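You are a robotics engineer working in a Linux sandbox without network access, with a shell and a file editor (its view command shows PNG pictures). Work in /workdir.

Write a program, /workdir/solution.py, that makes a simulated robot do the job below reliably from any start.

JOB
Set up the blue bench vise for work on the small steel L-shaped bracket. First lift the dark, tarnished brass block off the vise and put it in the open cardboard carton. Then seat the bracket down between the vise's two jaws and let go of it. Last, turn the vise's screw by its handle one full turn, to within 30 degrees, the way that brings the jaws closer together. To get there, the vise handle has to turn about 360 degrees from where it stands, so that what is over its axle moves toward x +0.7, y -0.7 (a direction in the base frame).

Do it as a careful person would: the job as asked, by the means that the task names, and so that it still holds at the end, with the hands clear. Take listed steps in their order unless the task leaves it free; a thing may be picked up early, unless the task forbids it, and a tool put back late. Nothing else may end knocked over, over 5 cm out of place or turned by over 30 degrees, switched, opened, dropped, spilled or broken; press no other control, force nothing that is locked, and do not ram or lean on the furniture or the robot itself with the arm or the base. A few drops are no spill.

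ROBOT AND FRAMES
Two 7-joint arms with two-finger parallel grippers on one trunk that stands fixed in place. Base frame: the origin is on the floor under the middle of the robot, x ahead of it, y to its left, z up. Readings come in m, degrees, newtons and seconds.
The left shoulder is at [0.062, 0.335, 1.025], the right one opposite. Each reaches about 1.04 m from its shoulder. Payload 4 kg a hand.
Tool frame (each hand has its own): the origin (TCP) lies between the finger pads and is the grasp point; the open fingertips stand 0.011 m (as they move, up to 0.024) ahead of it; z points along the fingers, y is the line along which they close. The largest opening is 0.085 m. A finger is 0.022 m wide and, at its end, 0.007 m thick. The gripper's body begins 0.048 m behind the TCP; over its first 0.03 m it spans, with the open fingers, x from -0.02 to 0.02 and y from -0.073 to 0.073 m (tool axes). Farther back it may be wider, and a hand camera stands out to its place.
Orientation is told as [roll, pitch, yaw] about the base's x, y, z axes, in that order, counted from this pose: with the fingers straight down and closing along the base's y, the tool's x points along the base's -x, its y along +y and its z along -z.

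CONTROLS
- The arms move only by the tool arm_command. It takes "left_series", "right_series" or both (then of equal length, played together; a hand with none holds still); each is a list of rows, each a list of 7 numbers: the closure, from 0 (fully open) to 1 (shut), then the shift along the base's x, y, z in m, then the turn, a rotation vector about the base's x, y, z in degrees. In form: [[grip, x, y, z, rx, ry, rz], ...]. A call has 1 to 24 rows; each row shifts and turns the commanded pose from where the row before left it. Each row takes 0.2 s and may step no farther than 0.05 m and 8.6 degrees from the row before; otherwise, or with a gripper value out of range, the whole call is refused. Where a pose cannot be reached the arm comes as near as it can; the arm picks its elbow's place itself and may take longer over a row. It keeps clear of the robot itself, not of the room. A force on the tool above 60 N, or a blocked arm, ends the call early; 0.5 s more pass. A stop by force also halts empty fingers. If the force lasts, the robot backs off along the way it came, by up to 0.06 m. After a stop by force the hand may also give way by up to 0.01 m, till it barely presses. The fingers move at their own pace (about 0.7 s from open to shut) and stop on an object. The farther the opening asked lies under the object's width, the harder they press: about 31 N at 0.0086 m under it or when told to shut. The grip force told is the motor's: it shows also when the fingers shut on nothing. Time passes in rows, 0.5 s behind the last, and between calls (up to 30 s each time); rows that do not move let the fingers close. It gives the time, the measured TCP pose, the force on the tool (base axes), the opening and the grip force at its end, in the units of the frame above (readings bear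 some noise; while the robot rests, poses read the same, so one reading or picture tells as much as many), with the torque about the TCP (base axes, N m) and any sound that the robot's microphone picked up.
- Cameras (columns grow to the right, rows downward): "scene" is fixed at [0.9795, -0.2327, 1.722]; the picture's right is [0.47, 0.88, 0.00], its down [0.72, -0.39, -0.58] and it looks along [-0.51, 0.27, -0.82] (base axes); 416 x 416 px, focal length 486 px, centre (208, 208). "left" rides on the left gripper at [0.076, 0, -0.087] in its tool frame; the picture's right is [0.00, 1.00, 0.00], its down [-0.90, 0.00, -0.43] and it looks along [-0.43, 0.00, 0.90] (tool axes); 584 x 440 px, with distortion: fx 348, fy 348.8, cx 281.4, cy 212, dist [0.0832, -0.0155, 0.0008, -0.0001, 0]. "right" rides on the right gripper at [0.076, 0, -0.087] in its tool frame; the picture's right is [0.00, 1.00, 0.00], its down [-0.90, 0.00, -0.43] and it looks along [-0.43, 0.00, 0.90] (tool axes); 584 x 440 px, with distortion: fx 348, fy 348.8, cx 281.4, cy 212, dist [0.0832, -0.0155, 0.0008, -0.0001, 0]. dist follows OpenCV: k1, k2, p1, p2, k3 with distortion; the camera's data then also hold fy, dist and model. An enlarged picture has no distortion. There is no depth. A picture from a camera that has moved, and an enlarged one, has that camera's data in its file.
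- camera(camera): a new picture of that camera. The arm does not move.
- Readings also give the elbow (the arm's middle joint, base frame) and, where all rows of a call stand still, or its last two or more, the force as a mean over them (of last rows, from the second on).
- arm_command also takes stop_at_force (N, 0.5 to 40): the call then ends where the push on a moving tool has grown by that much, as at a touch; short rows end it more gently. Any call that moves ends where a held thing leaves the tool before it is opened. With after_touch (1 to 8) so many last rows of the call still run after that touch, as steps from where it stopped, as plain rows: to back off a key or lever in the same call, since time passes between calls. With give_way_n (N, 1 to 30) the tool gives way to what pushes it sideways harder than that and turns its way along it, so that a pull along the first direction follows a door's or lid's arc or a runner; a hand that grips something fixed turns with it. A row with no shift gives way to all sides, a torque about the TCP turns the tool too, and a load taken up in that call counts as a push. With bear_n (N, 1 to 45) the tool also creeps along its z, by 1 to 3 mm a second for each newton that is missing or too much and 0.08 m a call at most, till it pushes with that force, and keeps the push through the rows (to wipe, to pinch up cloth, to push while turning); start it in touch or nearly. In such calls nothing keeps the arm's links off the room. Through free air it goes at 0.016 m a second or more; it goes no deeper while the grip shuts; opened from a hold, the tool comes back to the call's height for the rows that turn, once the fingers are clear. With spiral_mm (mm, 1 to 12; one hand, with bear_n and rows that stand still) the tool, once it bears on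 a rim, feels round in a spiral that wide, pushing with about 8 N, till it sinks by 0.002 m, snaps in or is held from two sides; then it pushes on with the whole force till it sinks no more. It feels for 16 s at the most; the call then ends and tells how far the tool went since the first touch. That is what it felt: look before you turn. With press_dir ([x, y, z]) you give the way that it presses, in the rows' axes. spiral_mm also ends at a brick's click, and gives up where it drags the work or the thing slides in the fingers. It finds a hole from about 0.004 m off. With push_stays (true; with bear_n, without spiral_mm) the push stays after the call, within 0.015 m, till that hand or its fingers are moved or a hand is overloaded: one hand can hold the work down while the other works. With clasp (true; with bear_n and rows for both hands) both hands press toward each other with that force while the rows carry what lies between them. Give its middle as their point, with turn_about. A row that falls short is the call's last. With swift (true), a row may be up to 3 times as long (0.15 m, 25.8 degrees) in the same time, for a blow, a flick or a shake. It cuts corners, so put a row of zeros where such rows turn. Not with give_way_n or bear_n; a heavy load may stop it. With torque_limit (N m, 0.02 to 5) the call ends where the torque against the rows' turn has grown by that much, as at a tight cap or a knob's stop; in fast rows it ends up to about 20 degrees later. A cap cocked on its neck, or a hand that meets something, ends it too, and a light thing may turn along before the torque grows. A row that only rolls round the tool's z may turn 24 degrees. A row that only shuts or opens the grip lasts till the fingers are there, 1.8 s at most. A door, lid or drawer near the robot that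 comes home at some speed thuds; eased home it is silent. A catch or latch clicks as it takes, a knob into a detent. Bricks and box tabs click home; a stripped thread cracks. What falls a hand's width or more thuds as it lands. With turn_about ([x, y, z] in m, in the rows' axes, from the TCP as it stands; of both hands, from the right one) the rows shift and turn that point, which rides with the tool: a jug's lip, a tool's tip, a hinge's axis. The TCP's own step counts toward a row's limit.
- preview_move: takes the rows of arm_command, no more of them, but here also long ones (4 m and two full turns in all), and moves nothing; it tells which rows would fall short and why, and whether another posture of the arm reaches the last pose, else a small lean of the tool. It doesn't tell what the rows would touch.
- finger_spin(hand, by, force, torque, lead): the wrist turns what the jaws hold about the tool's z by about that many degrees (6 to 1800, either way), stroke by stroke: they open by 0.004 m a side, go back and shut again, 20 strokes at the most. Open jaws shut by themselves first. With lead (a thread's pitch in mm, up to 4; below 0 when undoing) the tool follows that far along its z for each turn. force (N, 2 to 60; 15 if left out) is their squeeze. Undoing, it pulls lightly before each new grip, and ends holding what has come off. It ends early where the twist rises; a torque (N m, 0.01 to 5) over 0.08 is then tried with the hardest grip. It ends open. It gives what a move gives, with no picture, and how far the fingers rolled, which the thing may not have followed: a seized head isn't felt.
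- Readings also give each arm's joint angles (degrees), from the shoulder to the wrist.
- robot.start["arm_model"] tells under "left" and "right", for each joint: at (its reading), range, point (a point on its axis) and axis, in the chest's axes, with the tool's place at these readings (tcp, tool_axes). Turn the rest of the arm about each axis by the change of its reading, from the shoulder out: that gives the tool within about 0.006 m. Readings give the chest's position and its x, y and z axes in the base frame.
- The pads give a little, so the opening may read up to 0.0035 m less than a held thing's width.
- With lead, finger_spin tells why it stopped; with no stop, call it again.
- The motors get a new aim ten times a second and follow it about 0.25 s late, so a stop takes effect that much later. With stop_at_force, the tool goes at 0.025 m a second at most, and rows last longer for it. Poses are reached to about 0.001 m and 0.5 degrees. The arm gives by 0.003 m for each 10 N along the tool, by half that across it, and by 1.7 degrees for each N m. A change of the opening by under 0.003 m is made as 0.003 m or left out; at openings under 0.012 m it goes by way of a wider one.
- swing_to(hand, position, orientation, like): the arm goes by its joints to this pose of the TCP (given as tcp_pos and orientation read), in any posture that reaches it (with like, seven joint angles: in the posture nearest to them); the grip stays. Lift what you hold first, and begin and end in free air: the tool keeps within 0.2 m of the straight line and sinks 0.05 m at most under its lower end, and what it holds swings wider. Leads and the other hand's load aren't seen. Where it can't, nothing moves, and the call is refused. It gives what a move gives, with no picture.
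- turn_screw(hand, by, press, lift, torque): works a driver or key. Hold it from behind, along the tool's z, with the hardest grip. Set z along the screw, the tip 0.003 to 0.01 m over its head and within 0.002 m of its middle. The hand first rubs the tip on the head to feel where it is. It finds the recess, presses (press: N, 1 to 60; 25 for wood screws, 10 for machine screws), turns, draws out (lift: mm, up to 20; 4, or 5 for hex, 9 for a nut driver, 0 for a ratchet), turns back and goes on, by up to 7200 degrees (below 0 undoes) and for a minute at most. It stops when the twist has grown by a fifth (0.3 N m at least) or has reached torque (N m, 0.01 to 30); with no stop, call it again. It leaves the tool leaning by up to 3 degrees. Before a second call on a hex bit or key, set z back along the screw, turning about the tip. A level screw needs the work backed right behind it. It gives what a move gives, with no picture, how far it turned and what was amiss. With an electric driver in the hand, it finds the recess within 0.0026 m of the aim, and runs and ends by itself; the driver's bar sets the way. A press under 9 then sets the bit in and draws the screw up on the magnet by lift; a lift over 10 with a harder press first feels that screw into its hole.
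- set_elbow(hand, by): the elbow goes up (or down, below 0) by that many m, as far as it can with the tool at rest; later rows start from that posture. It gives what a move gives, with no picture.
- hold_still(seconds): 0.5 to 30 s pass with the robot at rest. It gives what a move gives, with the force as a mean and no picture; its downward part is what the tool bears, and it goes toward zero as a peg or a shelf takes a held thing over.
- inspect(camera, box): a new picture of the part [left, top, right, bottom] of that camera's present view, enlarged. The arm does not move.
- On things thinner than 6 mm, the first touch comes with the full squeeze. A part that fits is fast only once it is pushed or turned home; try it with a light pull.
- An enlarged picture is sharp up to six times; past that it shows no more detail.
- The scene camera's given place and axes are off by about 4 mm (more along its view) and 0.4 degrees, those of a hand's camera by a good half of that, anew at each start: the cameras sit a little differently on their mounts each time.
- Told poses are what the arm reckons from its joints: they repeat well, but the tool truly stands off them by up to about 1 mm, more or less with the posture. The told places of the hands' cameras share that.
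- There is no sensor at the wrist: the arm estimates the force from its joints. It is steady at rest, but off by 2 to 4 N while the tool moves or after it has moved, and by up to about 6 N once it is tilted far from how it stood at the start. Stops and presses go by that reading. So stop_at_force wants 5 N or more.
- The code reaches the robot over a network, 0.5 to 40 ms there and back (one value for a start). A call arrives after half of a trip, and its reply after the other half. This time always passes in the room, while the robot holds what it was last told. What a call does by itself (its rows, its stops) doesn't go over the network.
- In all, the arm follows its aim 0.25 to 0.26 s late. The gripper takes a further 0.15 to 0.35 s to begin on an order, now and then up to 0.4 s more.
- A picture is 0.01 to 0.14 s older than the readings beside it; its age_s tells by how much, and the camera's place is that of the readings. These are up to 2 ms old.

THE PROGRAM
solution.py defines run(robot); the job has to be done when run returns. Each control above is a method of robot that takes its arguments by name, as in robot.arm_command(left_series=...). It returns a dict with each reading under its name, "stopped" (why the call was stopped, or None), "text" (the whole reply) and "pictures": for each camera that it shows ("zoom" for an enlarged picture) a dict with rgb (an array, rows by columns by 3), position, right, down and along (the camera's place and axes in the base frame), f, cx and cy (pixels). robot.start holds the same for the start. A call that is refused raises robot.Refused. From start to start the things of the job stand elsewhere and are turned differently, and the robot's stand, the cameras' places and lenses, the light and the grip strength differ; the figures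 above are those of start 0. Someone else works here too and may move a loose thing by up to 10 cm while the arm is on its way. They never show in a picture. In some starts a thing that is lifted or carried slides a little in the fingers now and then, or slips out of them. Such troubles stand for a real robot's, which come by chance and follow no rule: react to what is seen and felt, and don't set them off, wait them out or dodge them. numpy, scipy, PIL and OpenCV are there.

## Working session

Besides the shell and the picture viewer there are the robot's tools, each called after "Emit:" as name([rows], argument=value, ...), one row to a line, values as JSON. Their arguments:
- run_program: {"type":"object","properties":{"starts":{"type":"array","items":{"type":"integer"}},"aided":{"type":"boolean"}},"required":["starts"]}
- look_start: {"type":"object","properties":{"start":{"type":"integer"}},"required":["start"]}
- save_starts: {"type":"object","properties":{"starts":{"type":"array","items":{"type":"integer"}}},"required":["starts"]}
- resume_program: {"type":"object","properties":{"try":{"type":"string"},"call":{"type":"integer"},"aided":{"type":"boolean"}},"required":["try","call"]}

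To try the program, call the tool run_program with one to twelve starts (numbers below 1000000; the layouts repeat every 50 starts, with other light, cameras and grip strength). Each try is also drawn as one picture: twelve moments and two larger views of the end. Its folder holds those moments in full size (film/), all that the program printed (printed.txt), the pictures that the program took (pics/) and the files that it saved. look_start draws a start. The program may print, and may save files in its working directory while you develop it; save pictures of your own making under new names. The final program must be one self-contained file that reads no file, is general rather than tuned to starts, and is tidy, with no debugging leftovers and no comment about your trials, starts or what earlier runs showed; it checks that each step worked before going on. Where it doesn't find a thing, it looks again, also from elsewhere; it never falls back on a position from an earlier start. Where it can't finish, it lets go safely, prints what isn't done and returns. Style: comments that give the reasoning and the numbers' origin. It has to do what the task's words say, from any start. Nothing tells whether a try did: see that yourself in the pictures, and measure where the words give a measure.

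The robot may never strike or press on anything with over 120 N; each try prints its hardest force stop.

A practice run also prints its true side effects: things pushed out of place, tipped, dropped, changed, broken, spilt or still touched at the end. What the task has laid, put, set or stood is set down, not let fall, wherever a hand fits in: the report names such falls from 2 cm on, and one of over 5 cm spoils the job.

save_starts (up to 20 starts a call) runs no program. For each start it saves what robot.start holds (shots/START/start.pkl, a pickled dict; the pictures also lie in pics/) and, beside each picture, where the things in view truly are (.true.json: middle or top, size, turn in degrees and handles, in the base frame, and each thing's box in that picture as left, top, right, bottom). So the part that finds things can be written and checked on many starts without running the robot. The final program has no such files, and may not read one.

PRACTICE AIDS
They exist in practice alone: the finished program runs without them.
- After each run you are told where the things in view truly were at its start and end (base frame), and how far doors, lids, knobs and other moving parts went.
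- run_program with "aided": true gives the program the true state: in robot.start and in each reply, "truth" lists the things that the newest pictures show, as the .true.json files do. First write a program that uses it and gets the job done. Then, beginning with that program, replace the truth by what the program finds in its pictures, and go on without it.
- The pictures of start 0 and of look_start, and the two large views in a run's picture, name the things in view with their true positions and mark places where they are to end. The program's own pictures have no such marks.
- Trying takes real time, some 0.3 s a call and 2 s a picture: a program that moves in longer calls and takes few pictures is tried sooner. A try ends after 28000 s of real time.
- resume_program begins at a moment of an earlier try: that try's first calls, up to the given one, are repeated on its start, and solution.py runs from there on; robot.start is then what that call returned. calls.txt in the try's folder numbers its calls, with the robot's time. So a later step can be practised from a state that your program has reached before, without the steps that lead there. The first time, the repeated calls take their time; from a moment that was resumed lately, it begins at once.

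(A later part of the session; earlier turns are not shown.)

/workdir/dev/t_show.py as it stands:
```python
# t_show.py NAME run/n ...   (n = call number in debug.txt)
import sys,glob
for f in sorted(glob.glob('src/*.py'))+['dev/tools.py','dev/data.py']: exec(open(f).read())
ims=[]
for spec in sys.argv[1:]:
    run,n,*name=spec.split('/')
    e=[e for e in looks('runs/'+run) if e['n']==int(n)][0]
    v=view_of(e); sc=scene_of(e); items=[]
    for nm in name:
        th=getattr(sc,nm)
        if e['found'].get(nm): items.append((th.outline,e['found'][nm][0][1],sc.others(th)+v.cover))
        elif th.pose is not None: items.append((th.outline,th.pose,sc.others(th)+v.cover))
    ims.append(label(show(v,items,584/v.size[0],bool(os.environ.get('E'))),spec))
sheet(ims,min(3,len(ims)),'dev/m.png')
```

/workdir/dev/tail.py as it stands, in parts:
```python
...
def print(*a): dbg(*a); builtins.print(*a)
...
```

View /workdir/runs/012_start6/film.png

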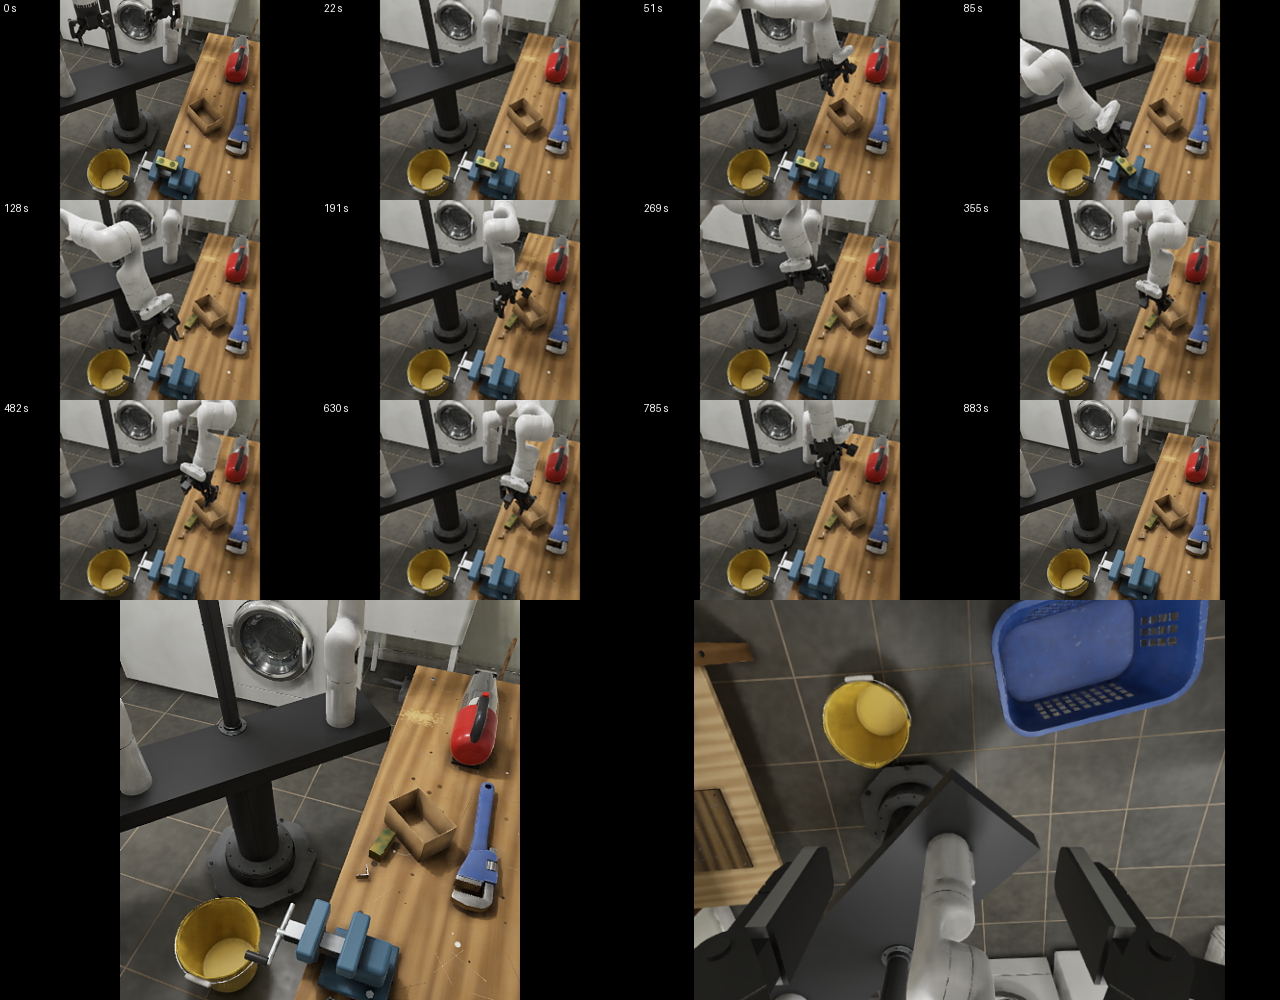

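```bash
cd /workdir && sed -n '/plan /,/#100/p' runs/012_start6/debug.txt | cut -c1-200 | head -100
```

```text
  plan 4s [] r w28 c1.0 lean34@89 tilt0 deep8 | r w28 c2.9 lean19@64 tilt15 deep8 |
  plan 5s ['source'] l w28 c0.4 lean15@37 tilt0 deep20 | l w28 c1.0 lean15@-38 tilt0 deep20 |
  plan 5s [] r w28 c0.1 lean34@90 tilt0 deep24 | r w28 c0.5 lean34@133 tilt1 deep24 |
   #29 r n8 g0.00  t73.7 p[ 790.9  -84.8 1091.7] w85.2 F[-0.7 -1.1  1.8] q[  2  50 -34  35  12  68  25] e1.30  
  search block in #30 right 1.0s 0.90 err [-1.9 -1.  -0.8] [0.  0.  0.1] tilt0 up [0. 0. 1.]
   #31 r n1 g0.46  t76.1 p[ 790.9  -84.7 1091.8] w46.4 F[-0.8 -1.   1.8] q[  2  50 -34  35  12  68  25] e1.30  
   #32 r n1 g0.46  t76.8 p[ 790.7  -84.6 1090.3] w46.4 F[-1.4 -1.   2.4] q[  2  51 -34  34  12  69  26] e1.29  
   #33 r n12 g0.46 S7 t79.8 p[ 791.1  -86.6 1031.5] w46.0 F[-1.7 -1.9  2.7] q[ -1  51 -36  46  14  58  25] e1.29  
  advance short 1.4
   #34 r n1 g1.00  t81.4 p[ 791.1  -86.1 1032.6] w28.1 F[-0.8  0.   2.7] q[ -1  51 -36  47  14  57  25] e1.29  
   #35 r n7 g1.00 S20 t84.6 p[ 790.6  -86.5 1093.2] w0.0 F[-1.1 -0.5  1.2] q[  2  50 -35  36  13  68  25] e1.30 stopped in row 7 (right hand): the held thing left the tool; the commanded pose is now t
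Trying again: the block slipped out of the fingers.
   #36 r n4 g1.00 S20 t86.3 p[ 790.3  -86.5 1122.8] w0.0 F[-0.8 -0.9  0.6] q[  4  51 -35  27  13  75  26] e1.29  
   #37 r n1 g0.00  t87.8 p[ 790.2  -86.6 1123. ] w84.8 F[-0.9 -1.1  0.7] q[  4  51 -35  27  13  75  26] e1.29  
  search block in #38 right 1.2s 0.90 err [-1.5  0.1 -0.8] [ 0.   0.  -0.2] tilt0 up [0. 0. 1.]
  search block in #39 right zoom 1.3s 0.97 err [-1.4 -0.1 -0.8] [ 0.   0.  -0.7] tilt0 up [0. 0. 1.]
  plan 4s [] r w28 c0.4 lean31@60 tilt1 deep19 | r w28 c4.2 lean25@121 tilt11 deep19 |
  plan 5s ['source'] l w28 c0.0 lean15@36 tilt1 deep16 | l w28 c1.0 lean14@-38 tilt0 deep16 |
  plan 5s [] r w28 c0.1 lean31@61 tilt0 deep24 | r w28 c0.5 lean31@129 tilt2 deep24 |
   #41 r n12 g0.00  t107.6 p[ 793.7  -84.5 1092.3] w84.8 F[-1.5 -1.4  1.6] q[ 14  47 -18  36  19  68 -10] e1.31  
  search block in #42 right 1.3s 0.94 err [-1.8  0.9 -0.8] [ 0.   0.  -0.4] tilt0 up [0. 0. 1.]
   #43 r n1 g0.46  t110.3 p[ 793.6  -84.  1091.5] w46.0 F[-1.3 -1.2  0.6] q[ 14  47 -19  36  19  68 -10] e1.31  
   #44 r n1 g0.46  t111.1 p[ 792.6  -83.7 1091.6] w46.0 F[-1.3 -1.5  1.3] q[ 14  47 -19  36  19  68 -10] e1.31  
   #45 r n13 g0.46 S7 t114.2 p[ 793.4  -83.8 1030.8] w46.0 F[-1.1 -2.3  1.7] q[ 12  47 -18  48  19  57 -12] e1.31  
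  advance short 0.9
   #46 r n1 g1.00  t115.8 p[ 793.1  -83.2 1031.9] w28.1 F[-0.7 -1.8  2.3] q[ 13  47 -18  47  19  57 -12] e1.31  
   #47 r n7 g1.00 S20 t118.7 p[ 793.   -83.4 1091.9] w0.0 F[-2.3 -1.4  1.4] q[ 14  47 -18  36  18  68  -9] e1.31 stopped in row 7 (right hand): the held thing left the tool; the commanded pose is now 
Trying again: the block slipped out of the fingers.
   #48 r n4 g1.00 S20 t120.5 p[ 792.6  -83.6 1121.9] w0.0 F[-0.7 -0.2 -0.4] q[ 15  49 -18  27  18  75  -8] e1.30  
   #49 r n1 g0.00  t122.2 p[ 792.6  -83.7 1121.6] w85.2 F[-0.6 -0.1 -0.4] q[ 15  49 -18  27  18  75  -8] e1.30  
  search block in #50 right 0.9s 0.35 err [  13.5 -165.7   67.2] [ 88.2 -24.2 -30.3] tilt155 up [0. 1. 0.]
  search block in #51 right zoom 0.9s 0.46 err [  15.5 -164.2   67.2] [ 88.9 -19.7 -25.8] tilt155 up [0. 1. 0.]
  search block in #51 right zoom LEAN 3.4s 0.61 err [  -1.  -177.4   55.6] [ 67.1 -29.3 -36. ] tilt155 up [0.1 0.9 0.3]
  !!MISSED block right #51
   #53 r n13 g0.00  t131.1 p[ 734.  -102.9 1206.6] w85.2 F[-2.2 -1.1  0. ] q[ 12  37 -20  36  16  76  -2] e1.36  
  search block in #54 right 1.1s 0.47 err [-82.9  68.7  -3.8] [-86.5 -27.2  21.1] tilt155 up [0. 1. 0.]
  search block in #55 right zoom 1.1s 0.66 err [-74.4  55.9  -3.8] [-86.7 -26.5  20.4] tilt155 up [0. 1. 0.]
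  search block in #55 right zoom LEAN 4.7s 0.54 err [-68.   47.2  17.6] [-37.8  -6.3  23.7] tilt155 up [0.1 0.6 0.8]
  plan 5s [] l w28 c5.5 lean75@76 tilt2 deep5 | l w28 c0.7 lean6@51 tilt9 deep5 |
  plan 5s ['source'] l w28 c0.0 lean14@25 tilt0 deep16 | l w28 c1.0 lean14@-39 tilt0 deep16 |
  plan 6s [] l w28 c3.0 lean13@54 tilt5 deep22 | l w28 c1.4 lean75@95 tilt3 deep22 |
   #57 r n24 g0.00  t159.4 p[ 358.7 -498.6 1221.9] w85.2 F[-0.4 -1.5  1. ] q[-34   2   1  72  -6 102  -4] e1.45  
   #58 r n7 g0.00  t161.3 p[ 272.7 -589.  1225.7] w85.2 F[ 0.2 -1.   0.8] q[-43   4   9  69  -1 107   2] e1.44  
   #60 l n24 g0.00  t166.9 p[ 575.4  174.  1042.1] w85.2 F[-3.1  0.4  1.3] q[  6  27 -22  75  17  71 -64] e1.40  
   #61 l n6 g0.00  t168.6 p[ 631.1   99.2 1009.2] w85.2 F[-2.7 -0.2  2.1] q[ 16  38 -20  63  22  72 -68] e1.36  
  search block in #62 left 1.3s 0.29 err [-64.   68.1  -3.8] [83.9 36.5 30.5] tilt155 up [0. 1. 0.]
  search block in #62 left LEAN 7.3s 0.66 err [-69.2  69.7  27.3] [-84.3 -14.2  32.2] tilt155 up [0.2 1.  0.1]
  !!MISSED block left #62
Trying again: the block does not lie as it seemed to.
  search block in #63 left 1.2s 0.41 err [-54.1  79.7  66.2] [87.6 22.2 16. ] tilt155 up [0. 1. 0.]
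  search block in #63 left LEAN 6.8s 0.76 err [-69.   69.1  26.5] [-86.2 -14.   31.5] tilt155 up [0.2 1.  0.1]
  plan 5s [] l w28 c1.2 lean55@75 tilt15 deep8 | l w28 c1.4 lean8@53 tilt12 deep8 |
   #65 l n24 g0.00  t196.2 p[ 633.2  110.6 1062.8] w85.2 F[-1.8 -1.8  1.6] q[ 23  34 -32  83  71  74  56] e1.38  
   #66 l n5 g0.00  t197.7 p[ 633.7  111.8 1047.2] w85.2 F[-1.7 -3.  -0.1] q[ 24  36 -32  88  79  76  70] e1.37  
  search block in #67 left 0.6s 0.03 err [-32.1  71.   -3.8] [-87.6 -22.1  15.9] tilt155 up [0. 1. 0.]
  !!MISSED block left #67
Trying again: the block does not lie as it seemed to.
  search block in #68 left 0.7s 0.04 err [-24.   62.   -3.8] [-88.  -20.3  14.1] tilt155 up [0. 1. 0.]
  !!MISSED block left #68
   #70 l n16 g0.00  t203.4 p[ 645.   153.5 1116.5] w85.2 F[-0.8 -0.4  0.4] q[ -4  46 -46  35  18  98  67] e1.32  
  search block in #71 left 1.1s 0.64 err [-73.3  56.5  -3.8] [86.5 27.2 21.1] tilt155 up [0. 1. 0.]
  search block in #72 left zoom 1.0s 0.65 err [-75.7  53.3  -3.8] [-87.1 -24.8  18.6] tilt155 up [0. 1. 0.]
  search block in #72 left zoom LEAN 5.6s 0.80 err [-79.2  65.9 -36.6] [-61.3 -20.7  23.6] tilt155 up [-0.   0.9  0.4]
  plan 8s [] l w28 c146.6 lean50@116 tilt39 deep11 | l w28 c17.0 lean77@103 tilt16 deep11 |
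  plan 5s ['source'] l w28 c0.2 lean11@25 tilt0 deep17 | l w28 c1.0 lean11@-38 tilt0 deep17 |
  plan 9s [] r w28 c142.7 lean40@146 tilt39 deep4 | r w28 c9.4 lean75@28 tilt16 deep4 |
Trying again: no grasp reaches the block.
   #74 l n8 g0.00  t235.7 p[ 633.4   94.5 1053.2] w85.2 F[-1.8  0.4  1.3] q[ 15  48 -33  38  30  98  45] e1.31  
  search block in #75 left 1.0s 0.36 err [-75.1  45.5  -3.8] [86.4 27.7 21.6] tilt155 up [0. 1. 0.]
  search block in #76 left zoom 1.1s 0.38 err [-75.2  45.   -3.8] [87.4 23.1 16.9] tilt155 up [0. 1. 0.]
  search block in #76 left zoom LEAN 5.3s 0.64 err [-79.5  66.9  -8.9] [80.  11.  25.9] tilt155 up [0.2 1.  0.2]
  !!MISSED block left #76
   #78 l n24 g0.00  t249.0 p[ 327.1  512.7 1198.2] w85.2 F[-1.  -0.9  0.5] q[-41   2  -6  77   0 101   4] e1.44  
   #79 l n6 g0.00  t250.7 p[ 271.5  588.3 1224.4] w85.2 F[-2.  -0.1  0.9] q[-49   4   3  69  -1 107   2] e1.44  
  search block in #80 scene 1.1s 0.36 err [-76.1  62.9  -3.8] [88.4 17.8 11.6] tilt155 up [0. 1. 0.]
  search block in #81 scene zoom 0.9s 0.36 err [-71.2  64.3  -3.8] [87.1 24.6 18.5] tilt155 up [0. 1. 0.]
  !!MISSED block scene #81
   #83 r n24 g0.00  t258.8 p[ 535.4 -110.9 1150.8] w85.2 F[-1.1 -1.5  1.9] q[  6  22 -26  64   6  82 -70] e1.42  
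   #84 r n9 g0.00  t261.1 p[ 618.    39.9 1126.8] w85.2 F[-0.1 -0.7  0.9] q[ 24  40 -22  39  14  84 -76] e1.35  
  search block in #85 right 0.9s 0.34 err [-72.5  35.7  -3.8] [ 88.2 -23.8 -29.9] tilt155 up [0. 1. 0.]
  search block in #86 right zoom 1.0s 0.44 err [-75.5  50.3  -3.8] [-85.7 -30.4  24.3] tilt155 up [0. 1. 0.]
  search block in #86 right zoom LEAN 5.0s 0.64 err [-83.3  64.6  -1. ] [84.6 13.3 32.2] tilt155 up [0.3 1.  0.1]
  !!MISSED block right #86
   #88 r n12 g0.00  t271.7 p[ 790.9  -22.1 1102.4] w85.2 F[-2.4 -1.5  1.4] q[ 18  49 -26  35  29  65 -22] e1.30  
  search block in #89 right 0.8s 0.11 err [  31.8 -119.4   85.2] [ 0.   0.  41.3] tilt155 up [0. 0. 1.]
  !!MISSED block right #89
   #91 r n13 g0.00  t276.2 p[ 646.4  136.6 1115. ] w85.2 F[-1.2 -1.8  1.4] q[ 31  46 -30  37  29  72 -22] e1.32  
  search block in #92 right 1.1s 0.50 err [-80.5  83.1  45.2] [ 0.   0.  29.8] tilt155 up [0. 0. 1.]
  search block in #93 right zoom 1.1s 0.54 err [-70.6  64.5  -3.8] [87.8 21.3 15.1] tilt155 up [0. 1. 0.]
  search block in #93 right zoom LEAN 5.8s 0.68 err [-76.   61.3  -7.8] [71.4 27.9 17.8] tilt155 up [0.2 1.  0.1]
  !!MISSED block right #93
   #95 r n14 g0.00  t288.1 p[ 482.   299.9 1102.3] w85.2 F[-0.7 -2.   1. ] q[ 50  46 -29  38  31  70 -30] e1.32  
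  search block in #96 right 1.0s 0.29 err [-100.   106.1   -0.8] [89.8  6.  -0.3] tilt155 up [0. 1. 0.]
  search block in #97 right zoom 1.0s 0.33 err [-122.3  141.    66.2] [89.9  4.2 -2.1] tilt155 up [0. 1. 0.]
  search block in #97 right zoom LEAN 3.9s 0.29 err [-137.4  137.7   72.1] [60.6 21.2 27.1] tilt155 up [0.4 0.9 0. ]
  search block in #98 right zoom 0.2s 0.28 err [-249.6  126.2  -24.8] [ 0.   0.  41.1] tilt155 up [0. 0. 1.]
  search block in #98 right zoom LEAN 3.7s nothing
  !!MISSED block right #98
   #100 r n17 g0.00  t302.7 p[ 644.5   26.2 1107.3] w85.2 F[-0.6 -1.6  0.6] q[ 12  44 -34  40   9  80 -34] e1.33  
  plan 7s [] r w28 c6.9 lean12@70 tilt12 deep32 | r w28 c19.3 lean75@141 tilt14 deep32 |
```

```bash
cd /workdir && export OMP_NUM_THREADS=1; python dev/t_show.py 012_start6/{54,55,62,63,71,72,76,86,93}/block; python - <<'EOF'
import pickle
for e in pickle.load(open('runs/012_start6/log.pkl','rb')):
    if e['n'] in (42,50,54,63,72,93,214): print(e['n'], 'block' in e['shown'], e['truth']['block'])
EOF
```

```text
42 True {'name': 'tarnished brass manifold', 'centre': [0.807, -0.081, 1.014], 'size': [0.07, 0.028, 0.028], 'yaw': 16.0, 'tilt': 0, 'foot_top_z': [1.0, 1.028]}
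50 True {'name': 'tarnished brass manifold', 'centre': [0.721, 0.054, 0.928], 'size': [0.07, 0.028, 0.028], 'yaw': -86.0, 'tilt': 155, 'foot_top_z': [0.9, 0.957]}
54 True {'name': 'tarnished brass manifold', 'centre': [0.721, 0.054, 0.928], 'size': [0.07, 0.028, 0.028], 'yaw': -86.0, 'tilt': 155, 'foot_top_z': [0.9, 0.957]}
63 True {'name': 'tarnished brass manifold', 'centre': [0.721, 0.054, 0.928], 'size': [0.07, 0.028, 0.028], 'yaw': -86.0, 'tilt': 155, 'foot_top_z': [0.9, 0.957]}
72 True {'name': 'tarnished brass manifold', 'centre': [0.721, 0.054, 0.928], 'size': [0.07, 0.028, 0.028], 'yaw': -86.0, 'tilt': 155, 'foot_top_z': [0.9, 0.957]}
93 True {'name': 'tarnished brass manifold', 'centre': [0.721, 0.054, 0.928], 'size': [0.07, 0.028, 0.028], 'yaw': -86.0, 'tilt': 155, 'foot_top_z': [0.9, 0.957]}
214 True {'name': 'tarnished brass manifold', 'centre': [0.721, 0.054, 0.928], 'size': [0.07, 0.028, 0.028], 'yaw': -86.0, 'tilt': 155, 'foot_top_z': [0.9, 0.957]}
```

View /workdir/dev/m.png

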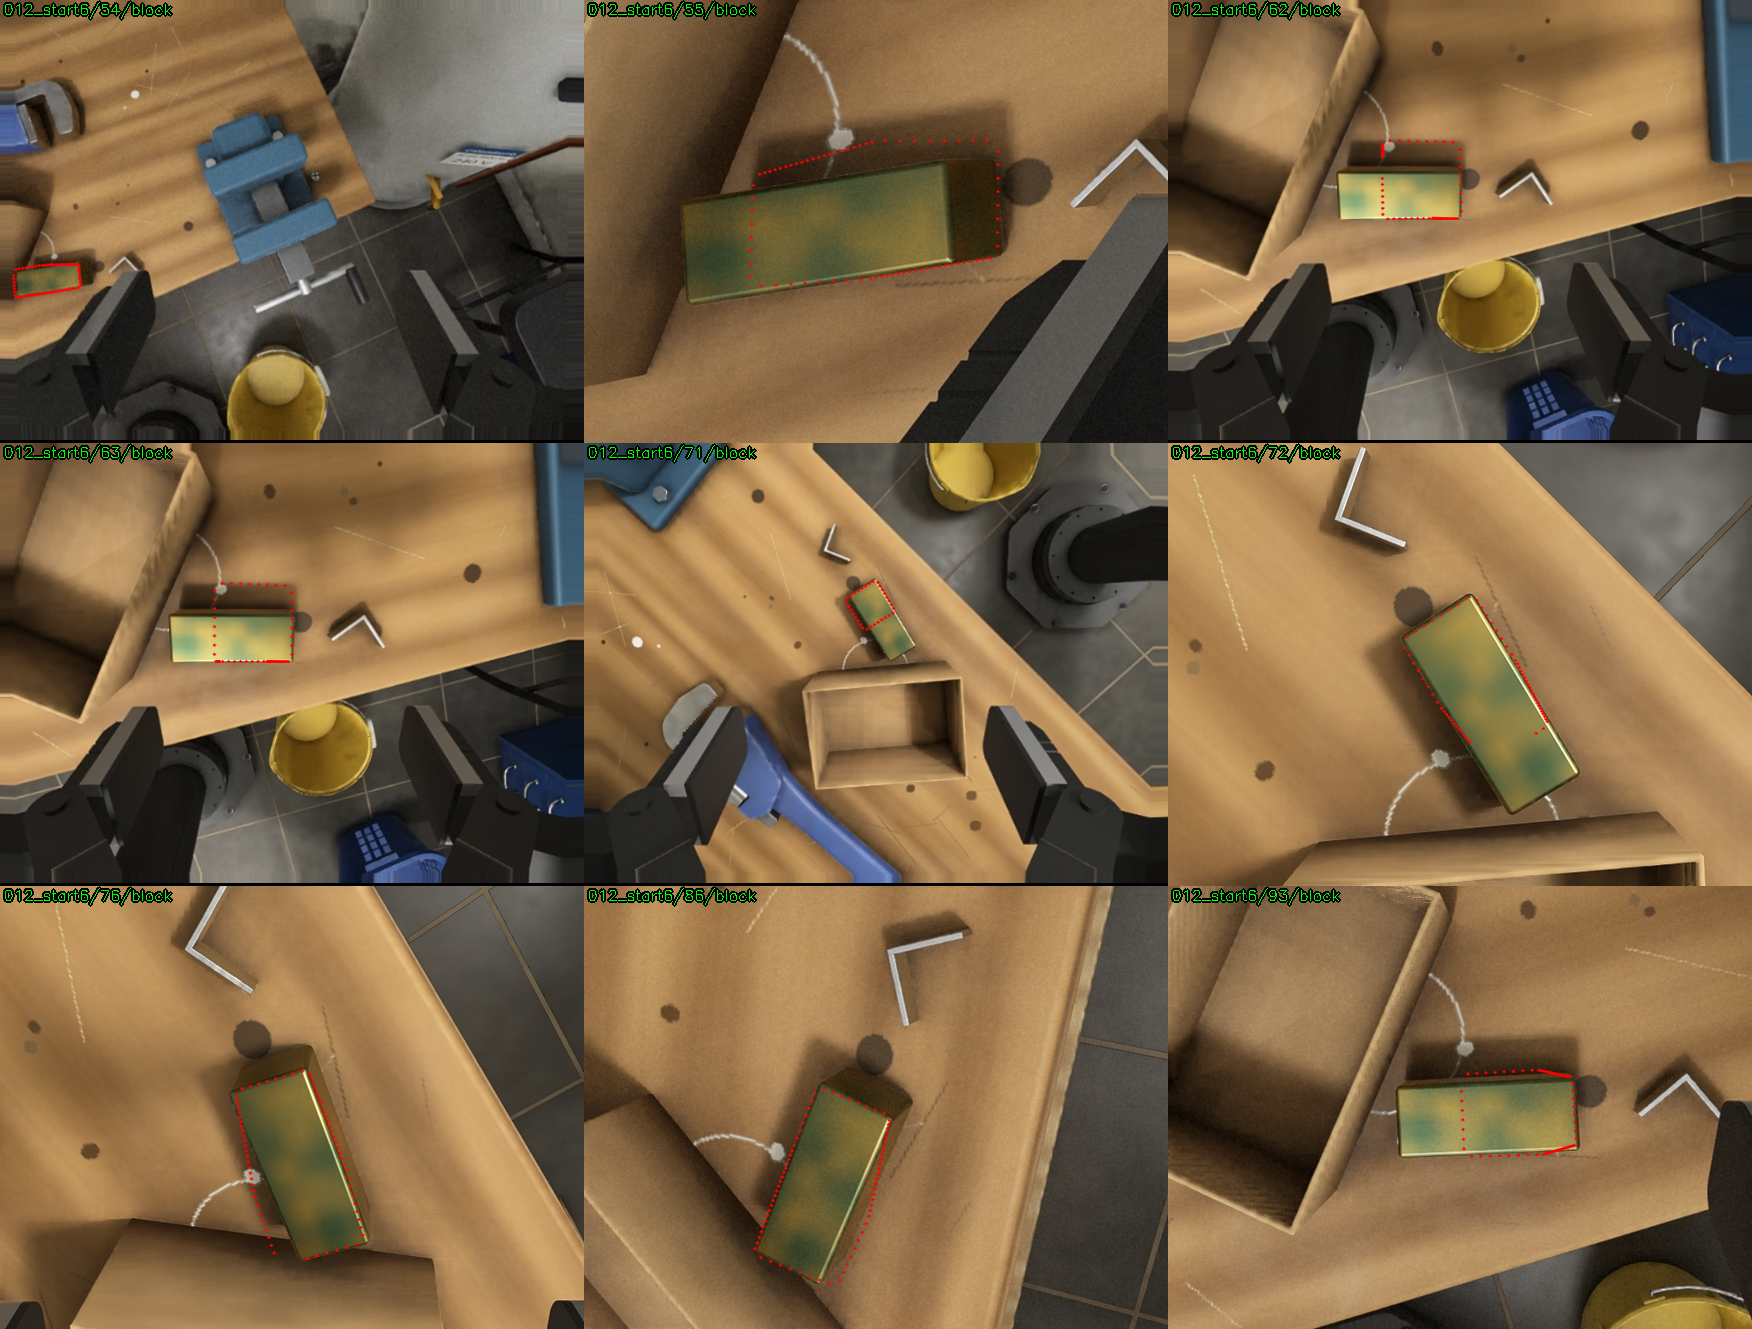

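```bash
cd /workdir && export OMP_NUM_THREADS=1; grep -B4 "WRONG bracket \(left\|right\)" runs/012_start24/debug.txt | grep "search" | awk '{for(i=1;i<=NF;i++) if($i ~ /^0\.[789][0-9]$/) {print; break}}' | cut -c1-140;  python dev/t_show.py 012_start24/{111,147,152,159,178,192,254,296,299}/bracket; sed -n '/plan /,/search bracket/p' runs/012_start22/debug.txt | cut -c1-200 | head -70
```

```text
  search bracket in #111 right zoom LEAN 8.8s 0.75 err [   8.4 -548.7  975.6] [ 11.2 -28.1  33.9] tilt0 up [0.5 0.9 0. ]
  search bracket in #147 right zoom 1.1s 0.75 err [  42.1 -513.3  998.9] [ 0.   0.  34.8] tilt0 up [0. 0. 1.]
  search bracket in #147 right zoom LEAN 10.6s 0.72 err [  46.5 -510.2  982.4] [92.1 19.6 52.4] tilt0 up [ 0.5  0.  -0.9]
  search bracket in #152 right zoom 1.5s 0.74 err [  48.  -509.3  993.4] [-42.3  80.8  27.7] tilt0 up [1. 0. 0.]
  search bracket in #155 right zoom 1.6s 0.74 err [  47.8 -509.3  993.4] [-42.3  80.8  27.7] tilt0 up [1. 0. 0.]
  search bracket in #155 right zoom LEAN 16.3s 0.70 err [  49.2 -508.4  958.2] [-17.2  32.2  33.6] tilt0 up [0.6 0.  0.8]
  search bracket in #159 right zoom LEAN 14.4s 0.78 err [  17.1 -548.2  977.4] [  43.3  -93.1 -111.1] tilt0 up [-0.1 -1.   0.1]
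  search bracket in #161 right zoom LEAN 12.8s 0.79 err [  17.1 -548.2  977.4] [  43.3  -93.1 -111.1] tilt0 up [-0.1 -1.   0.1]
  search bracket in #177 right zoom 1.2s 0.70 err [  44.4 -515.6  998.9] [ 0.   0.  34.8] tilt0 up [0. 0. 1.]
  search bracket in #178 right zoom LEAN 11.6s 0.77 err [  10.5 -548.7  956.4] [ 28.  -52.4  31.1] tilt0 up [ 0.9  0.5 -0. ]
  search bracket in #191 right zoom LEAN 10.3s 0.71 err [   7.2 -549.4  984.8] [ 19.6 -44.1  33.3] tilt0 up [0.7 0.7 0. ]
  search bracket in #192 right zoom LEAN 9.9s 0.76 err [  10.3 -547.5  960.6] [ 21.9 -47.9  33.5] tilt0 up [0.8 0.6 0. ]
  search bracket in #254 left zoom LEAN 12.0s 0.76 err [   5.  -536.6  964.3] [-22.5 -20.7  36.1] tilt0 up [-0.1  0.5  0.9]
  search bracket in #288 right zoom 1.7s 0.72 err [  43.4 -506.8  993.4] [-41.8  81.   27.1] tilt0 up [1. 0. 0.]
  search bracket in #295 left 3.1s 0.73 err [  37.4 -500.1  998.9] [-88.5  28.4 -43.3] tilt0 up [0. 0. 1.]
  search bracket in #296 left zoom 2.0s 0.75 err [  35.5 -497.6  998.9] [-88.5  28.3 -43.2] tilt0 up [0. 0. 1.]
  search bracket in #299 left zoom 1.8s 0.74 err [  42.8 -503.   959.9] [-88.6  27.7 -42.6] tilt0 up [0. 0. 1.]
  plan 5s [] r w28 c1.1 lean39@87 tilt2 deep29 | r w28 c3.0 lean27@85 tilt12 deep29 |
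  plan 5s ['source'] l w28 c0.1 lean15@36 tilt0 deep16 | l w28 c1.0 lean14@85 tilt0 deep16 |
  plan 6s [] r w28 c0.4 lean45@89 tilt1 deep24 | r w28 c0.8 lean41@72 tilt4 deep24 |
   #29 r n9 g0.00  t74.5 p[ 862.5 -154.9 1092.9] w85.1 F[ 0.6 -0.5 -0.8] q[ -8  56 -43  32  11  60  35] e1.26  
  search block in #30 right 1.0s 0.93 err [ 0.3  1.7 -0.1] [0.  0.  0.2] tilt0 up [0. 0. 1.]
   #31 r n1 g0.46  t76.9 p[ 862.4 -154.9 1093. ] w46.4 F[ 0.5 -0.4 -0.8] q[ -8  56 -43  32  11  60  35] e1.26  
   #32 r n1 g0.46  t77.6 p[ 860.9 -155.1 1092.7] w46.4 F[ 1.6 -1.7 -1.6] q[ -7  57 -43  31  11  62  36] e1.26  
   #33 r n12 g0.46 S7 t80.5 p[ 861.7 -157.1 1032.3] w46.4 F[ 0.4 -1.9  0.3] q[-11  57 -43  42  11  50  37] e1.25  
  advance short 1.6
   #34 r n1 g1.00  t81.7 p[ 861.4 -157.  1032.7] w27.9 F[ 0.7 -2.3  0. ] q[-11  57 -43  42  11  50  37] e1.25  
   #35 r n7 g1.00 S20 t84.7 p[ 860.8 -156.8 1093. ] w27.9 F[ 1.1 -0.8 -5.2] q[ -8  56 -42  32  10  61  36] e1.26  
  picked w27.9
   #37 r n24 g1.00 S15 t106.7 p[750.7 193.  985.8] w27.9 F[-0.9 -1.5 -4.9] q[ 37  58 -12  38  25  46 -24] e1.25  
  in hand block err [ 0.3  0.4 -0.2] [-1.8  3.1 -0.9] tilt4 up [-0.   0.1  1. ]
  placing 1s r w28 c0.8 lean41@72 tilt3 deep24 detour 0.00
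   #39 r n1 g1.00  t108.3 p[750.7 192.9 985.7] w27.9 F[-1.1 -1.5 -4.5] q[ 37  58 -12  38  25  46 -24] e1.25  
   #40 r n11 g1.00 S7 t110.7 p[751.4 193.  954.7] w27.9 F[ 1.6 -1.2 -2.5] q[ 37  58 -10  43  26  39 -26] e1.25 stopped in row 10 (right hand): the force on the tool changed by as much as was asked; th
  advance short 22.7
   #41 r n4 g1.00 S20 t112.5 p[750.2 193.2 985.9] w27.9 F[-0.4 -0.5 -4.8] q[ 37  58 -11  37  24  47 -23] e1.25  
Trying again: the block did not touch down where it should.
  placing 1s r w28 c1.3 lean40@63 tilt4 deep24 detour 0.22
   #43 r n24 g1.00 S15 t134.3 p[763.5 166.5 986.8] w27.9 F[ 0.2 -1.5 -4.1] q[ 39  59  -6  34  25  51 -32] e1.24  
  in hand block err [-0.3  0.3 -0.5] [-1.4  4.4 -0.5] tilt4 up [-0.   0.1  1. ]
  placing 1s r w28 c1.3 lean40@63 tilt4 deep24 detour 0.00
   #45 r n1 g1.00  t136.1 p[763.6 166.5 986.4] w27.9 F[-0.2 -1.7 -4.6] q[ 39  59  -6  34  25  51 -32] e1.24  
   #46 r n11 g1.00 S7 t138.5 p[765.7 167.9 955.4] w27.9 F[ 2.  -1.3 -1.3] q[ 39  60  -4  39  26  46 -35] e1.24 stopped in row 9 (right hand): the force on the tool changed by as much as was asked; the
  advance short 22.6
   #47 r n4 g1.00 S20 t140.3 p[762.8 166.1 987.2] w27.9 F[-0.3 -1.4 -4.7] q[ 39  59  -5  34  24  52 -32] e1.24  
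Trying again: the block did not touch down where it should.
  placing 1s r w28 c1.6 lean38@80 tilt6 deep24 detour 0.26
   #49 r n15 g1.00 S15 t152.7 p[749.2 172.6 987.4] w27.9 F[ 0.4 -0.8 -3.1] q[ 32  57 -15  39  18  47  -9] e1.26  
  in hand block err [-0.1  0.3 -0.3] [-3.9  4.9 -0. ] tilt5 up [-0.   0.1  1. ]
  placing 1s r w28 c1.6 lean38@80 tilt6 deep24 detour 0.01
   #51 r n1 g1.00  t154.7 p[750.5 173.7 988.9] w27.9 F[-0.4 -0.9 -4.1] q[ 32  57 -15  38  18  48  -8] e1.25  
   #52 r n11 g1.00 S7 t157.4 p[748.8 171.7 935.1] w27.9 F[-0.4 -1.5 -3.4] q[ 32  59 -14  45  19  40 -10] e1.25  
  advance short 1.4
   #53 r n15 g1.00 S7 t160.4 p[748.4 172.4 927.4] w27.9 F[ 1.2 -1.1 -3. ] q[ 32  59 -14  47  19  38 -10] e1.24 stopped in row 12 (right hand): the force on the tool changed by as much as was asked; th
  advance short 13.9
   #54 r n1 g0.58  t161.3 p[748.5 173.  926.8] w36.3 F[ 1.  -1.5 -0.8] q[ 32  59 -14  45  19  39 -10] e1.24  
   #55 r n6 g0.58 S20 t164.4 p[748.8 172.9 987.2] w36.3 F[-0.6 -1.3 -2.1] q[ 32  57 -15  38  18  48  -8] e1.26  
   #56 r n1 g0.00  t165.9 p[748.8 172.8 986.7] w85.1 F[-0.6 -1.4 -2. ] q[ 32  57 -15  38  18  48  -8] e1.26  
  search block in #57 right 1.1s 0.87 err [ 0.3  2.4 -0.1] [0.  0.  0.1] tilt0 up [0. 0. 1.]
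  plan 6s [] l w28 c0.1 lean16@78 tilt1 deep16 | l w28 c1.0 lean16@85 tilt1 deep16 |
   #59 r n24 g0.00  t178.7 p[ 473.4 -267.5 1125.7] w85.1 F[ 0.5 -0.3  0. ] q[ -6   4  -8  90  -8  72 -16] e1.45  
   #60 r n18 g0.00  t182.8 p[ 273.9 -587.4 1226.4] w85.1 F[ 0.2  0.5 -1.1] q[-33   4  20  69  -1 107   2] e1.44  
   #62 l n24 g0.00  t188.3 p[ 527.1  259.4 1225.4] w85.1 F[0.6 0.4 0.1] q[ -6  21 -37  53  24 102 -60] e1.42  
   #63 l n17 g0.00  t192.2 p[756.2 177.5 987.7] w85.1 F[0. 0. 2.] q[ 10  56 -29  33  37  85 -62] e1.26  
  search block in #64 left 1.0s 0.74 err [-2.1 -0.8 -0.1] [ 0.   0.  -1.7] tilt0 up [0. 0. 1.]
   #65 l n1 g0.46  t194.7 p[755.9 177.7 987.4] w46.4 F[ 0.1 -0.1  1. ] q[ 10  56 -29  34  37  85 -62] e1.26  
   #66 l n1 g0.46  t195.4 p[754.1 175.5 988. ] w46.4 F[-0.5  0.3  1. ] q[ 10  56 -31  34  39  85 -61] e1.26  
   #67 l n13 g0.46 S7 t198.5 p[753.1 175.4 928. ] w46.4 F[-0.3 -0.1 -0.6] q[  8  57 -30  45  40  75 -66] e1.26  
  advance short 0.2
   #68 l n1 g1.00  t199.8 p[753.  175.3 928. ] w27.9 F[ 0.2 -0.2 -0.5] q[  8  57 -30  44  40  75 -66] e1.26  
   #69 l n6 g1.00 S20 t202.7 p[752.4 175.3 988.1] w27.9 F[-0.3 -0.6 -3.3] q[ 10  55 -30  36  38  84 -62] e1.27  
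  picked w27.9
   #71 l n16 g1.00  t206.6 p[ 637.3  139.3 1021.2] w27.9 F[ 0.7  0.7 -2.6] q[ 11  41 -32  60  36  81 -79] e1.35  
  search carton in #72 left 2.2s 0.63 err [-0.2 -1.  -0.1] [ 0.   0.  -0.3] tilt0 up [0. 0. 1.]
  confirm carton True 0.66 err [-0.1 -1.1 -0.1] [0.  0.  0.3] tilt0 up [0. 0. 1.]
  in hand block err [-1.5 -1.6  0.2] [-0.5  0.2  0.1] tilt1 up [-0.  0.  1.]
  placing 1s l w28 c1.0 lean16@85 tilt1 deep16 detour 0.01
   #73 l n1 g1.00  t210.3 p[ 636.5  137.1 1020.7] w27.9 F[ 0.7 -0.2 -3.9] q[ 12  41 -32  58  36  82 -80] e1.34  
   #74 l n17 g1.00 S7 t214.2 p[636.2 137.1 941.1] w27.9 F[-0.2  0.  -2.1] q[ 10  44 -31  69  39  71 -85] e1.33  
  advance short 0.9
   #75 l n17 g1.00 S7 t217.0 p[636.4 137.1 932. ] w27.9 F[-0.4 -0.5 -2.6] q[ 11  44 -30  70  39  69 -86] e1.33 stopped in row 11 (left hand): the force on the tool changed by as much as was asked; the
  advance short 15.7
   #76 l n1 g0.58  t218.1 p[636.6 137.3 932.1] w36.3 F[ 0.1 -0.3 -0.6] q[ 10  44 -31  70  39  69 -86] e1.33  
   #77 l n9 g0.58 S20 t222.2 p[ 636.   136.9 1021.9] w36.3 F[ 0.3  0.6 -0.9] q[ 12  40 -31  60  35  81 -79] e1.35  
   #78 l n1 g0.00  t223.7 p[ 636.   136.9 1022.1] w85.1 F[ 0.3  0.6 -1. ] q[ 12  40 -31  59  35  81 -79] e1.35  
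  search block in #79 left 1.1s 0.77 err [ 2.8  3.1 -4.1] [ 0.   0.  -0.7] tilt0 up [0. 0. 1.]
  search block in #80 left zoom 1.2s 0.92 err [-1.5 -1.9 -1.1] [0.  0.  0.9] tilt0 up [0. 0. 1.]
```

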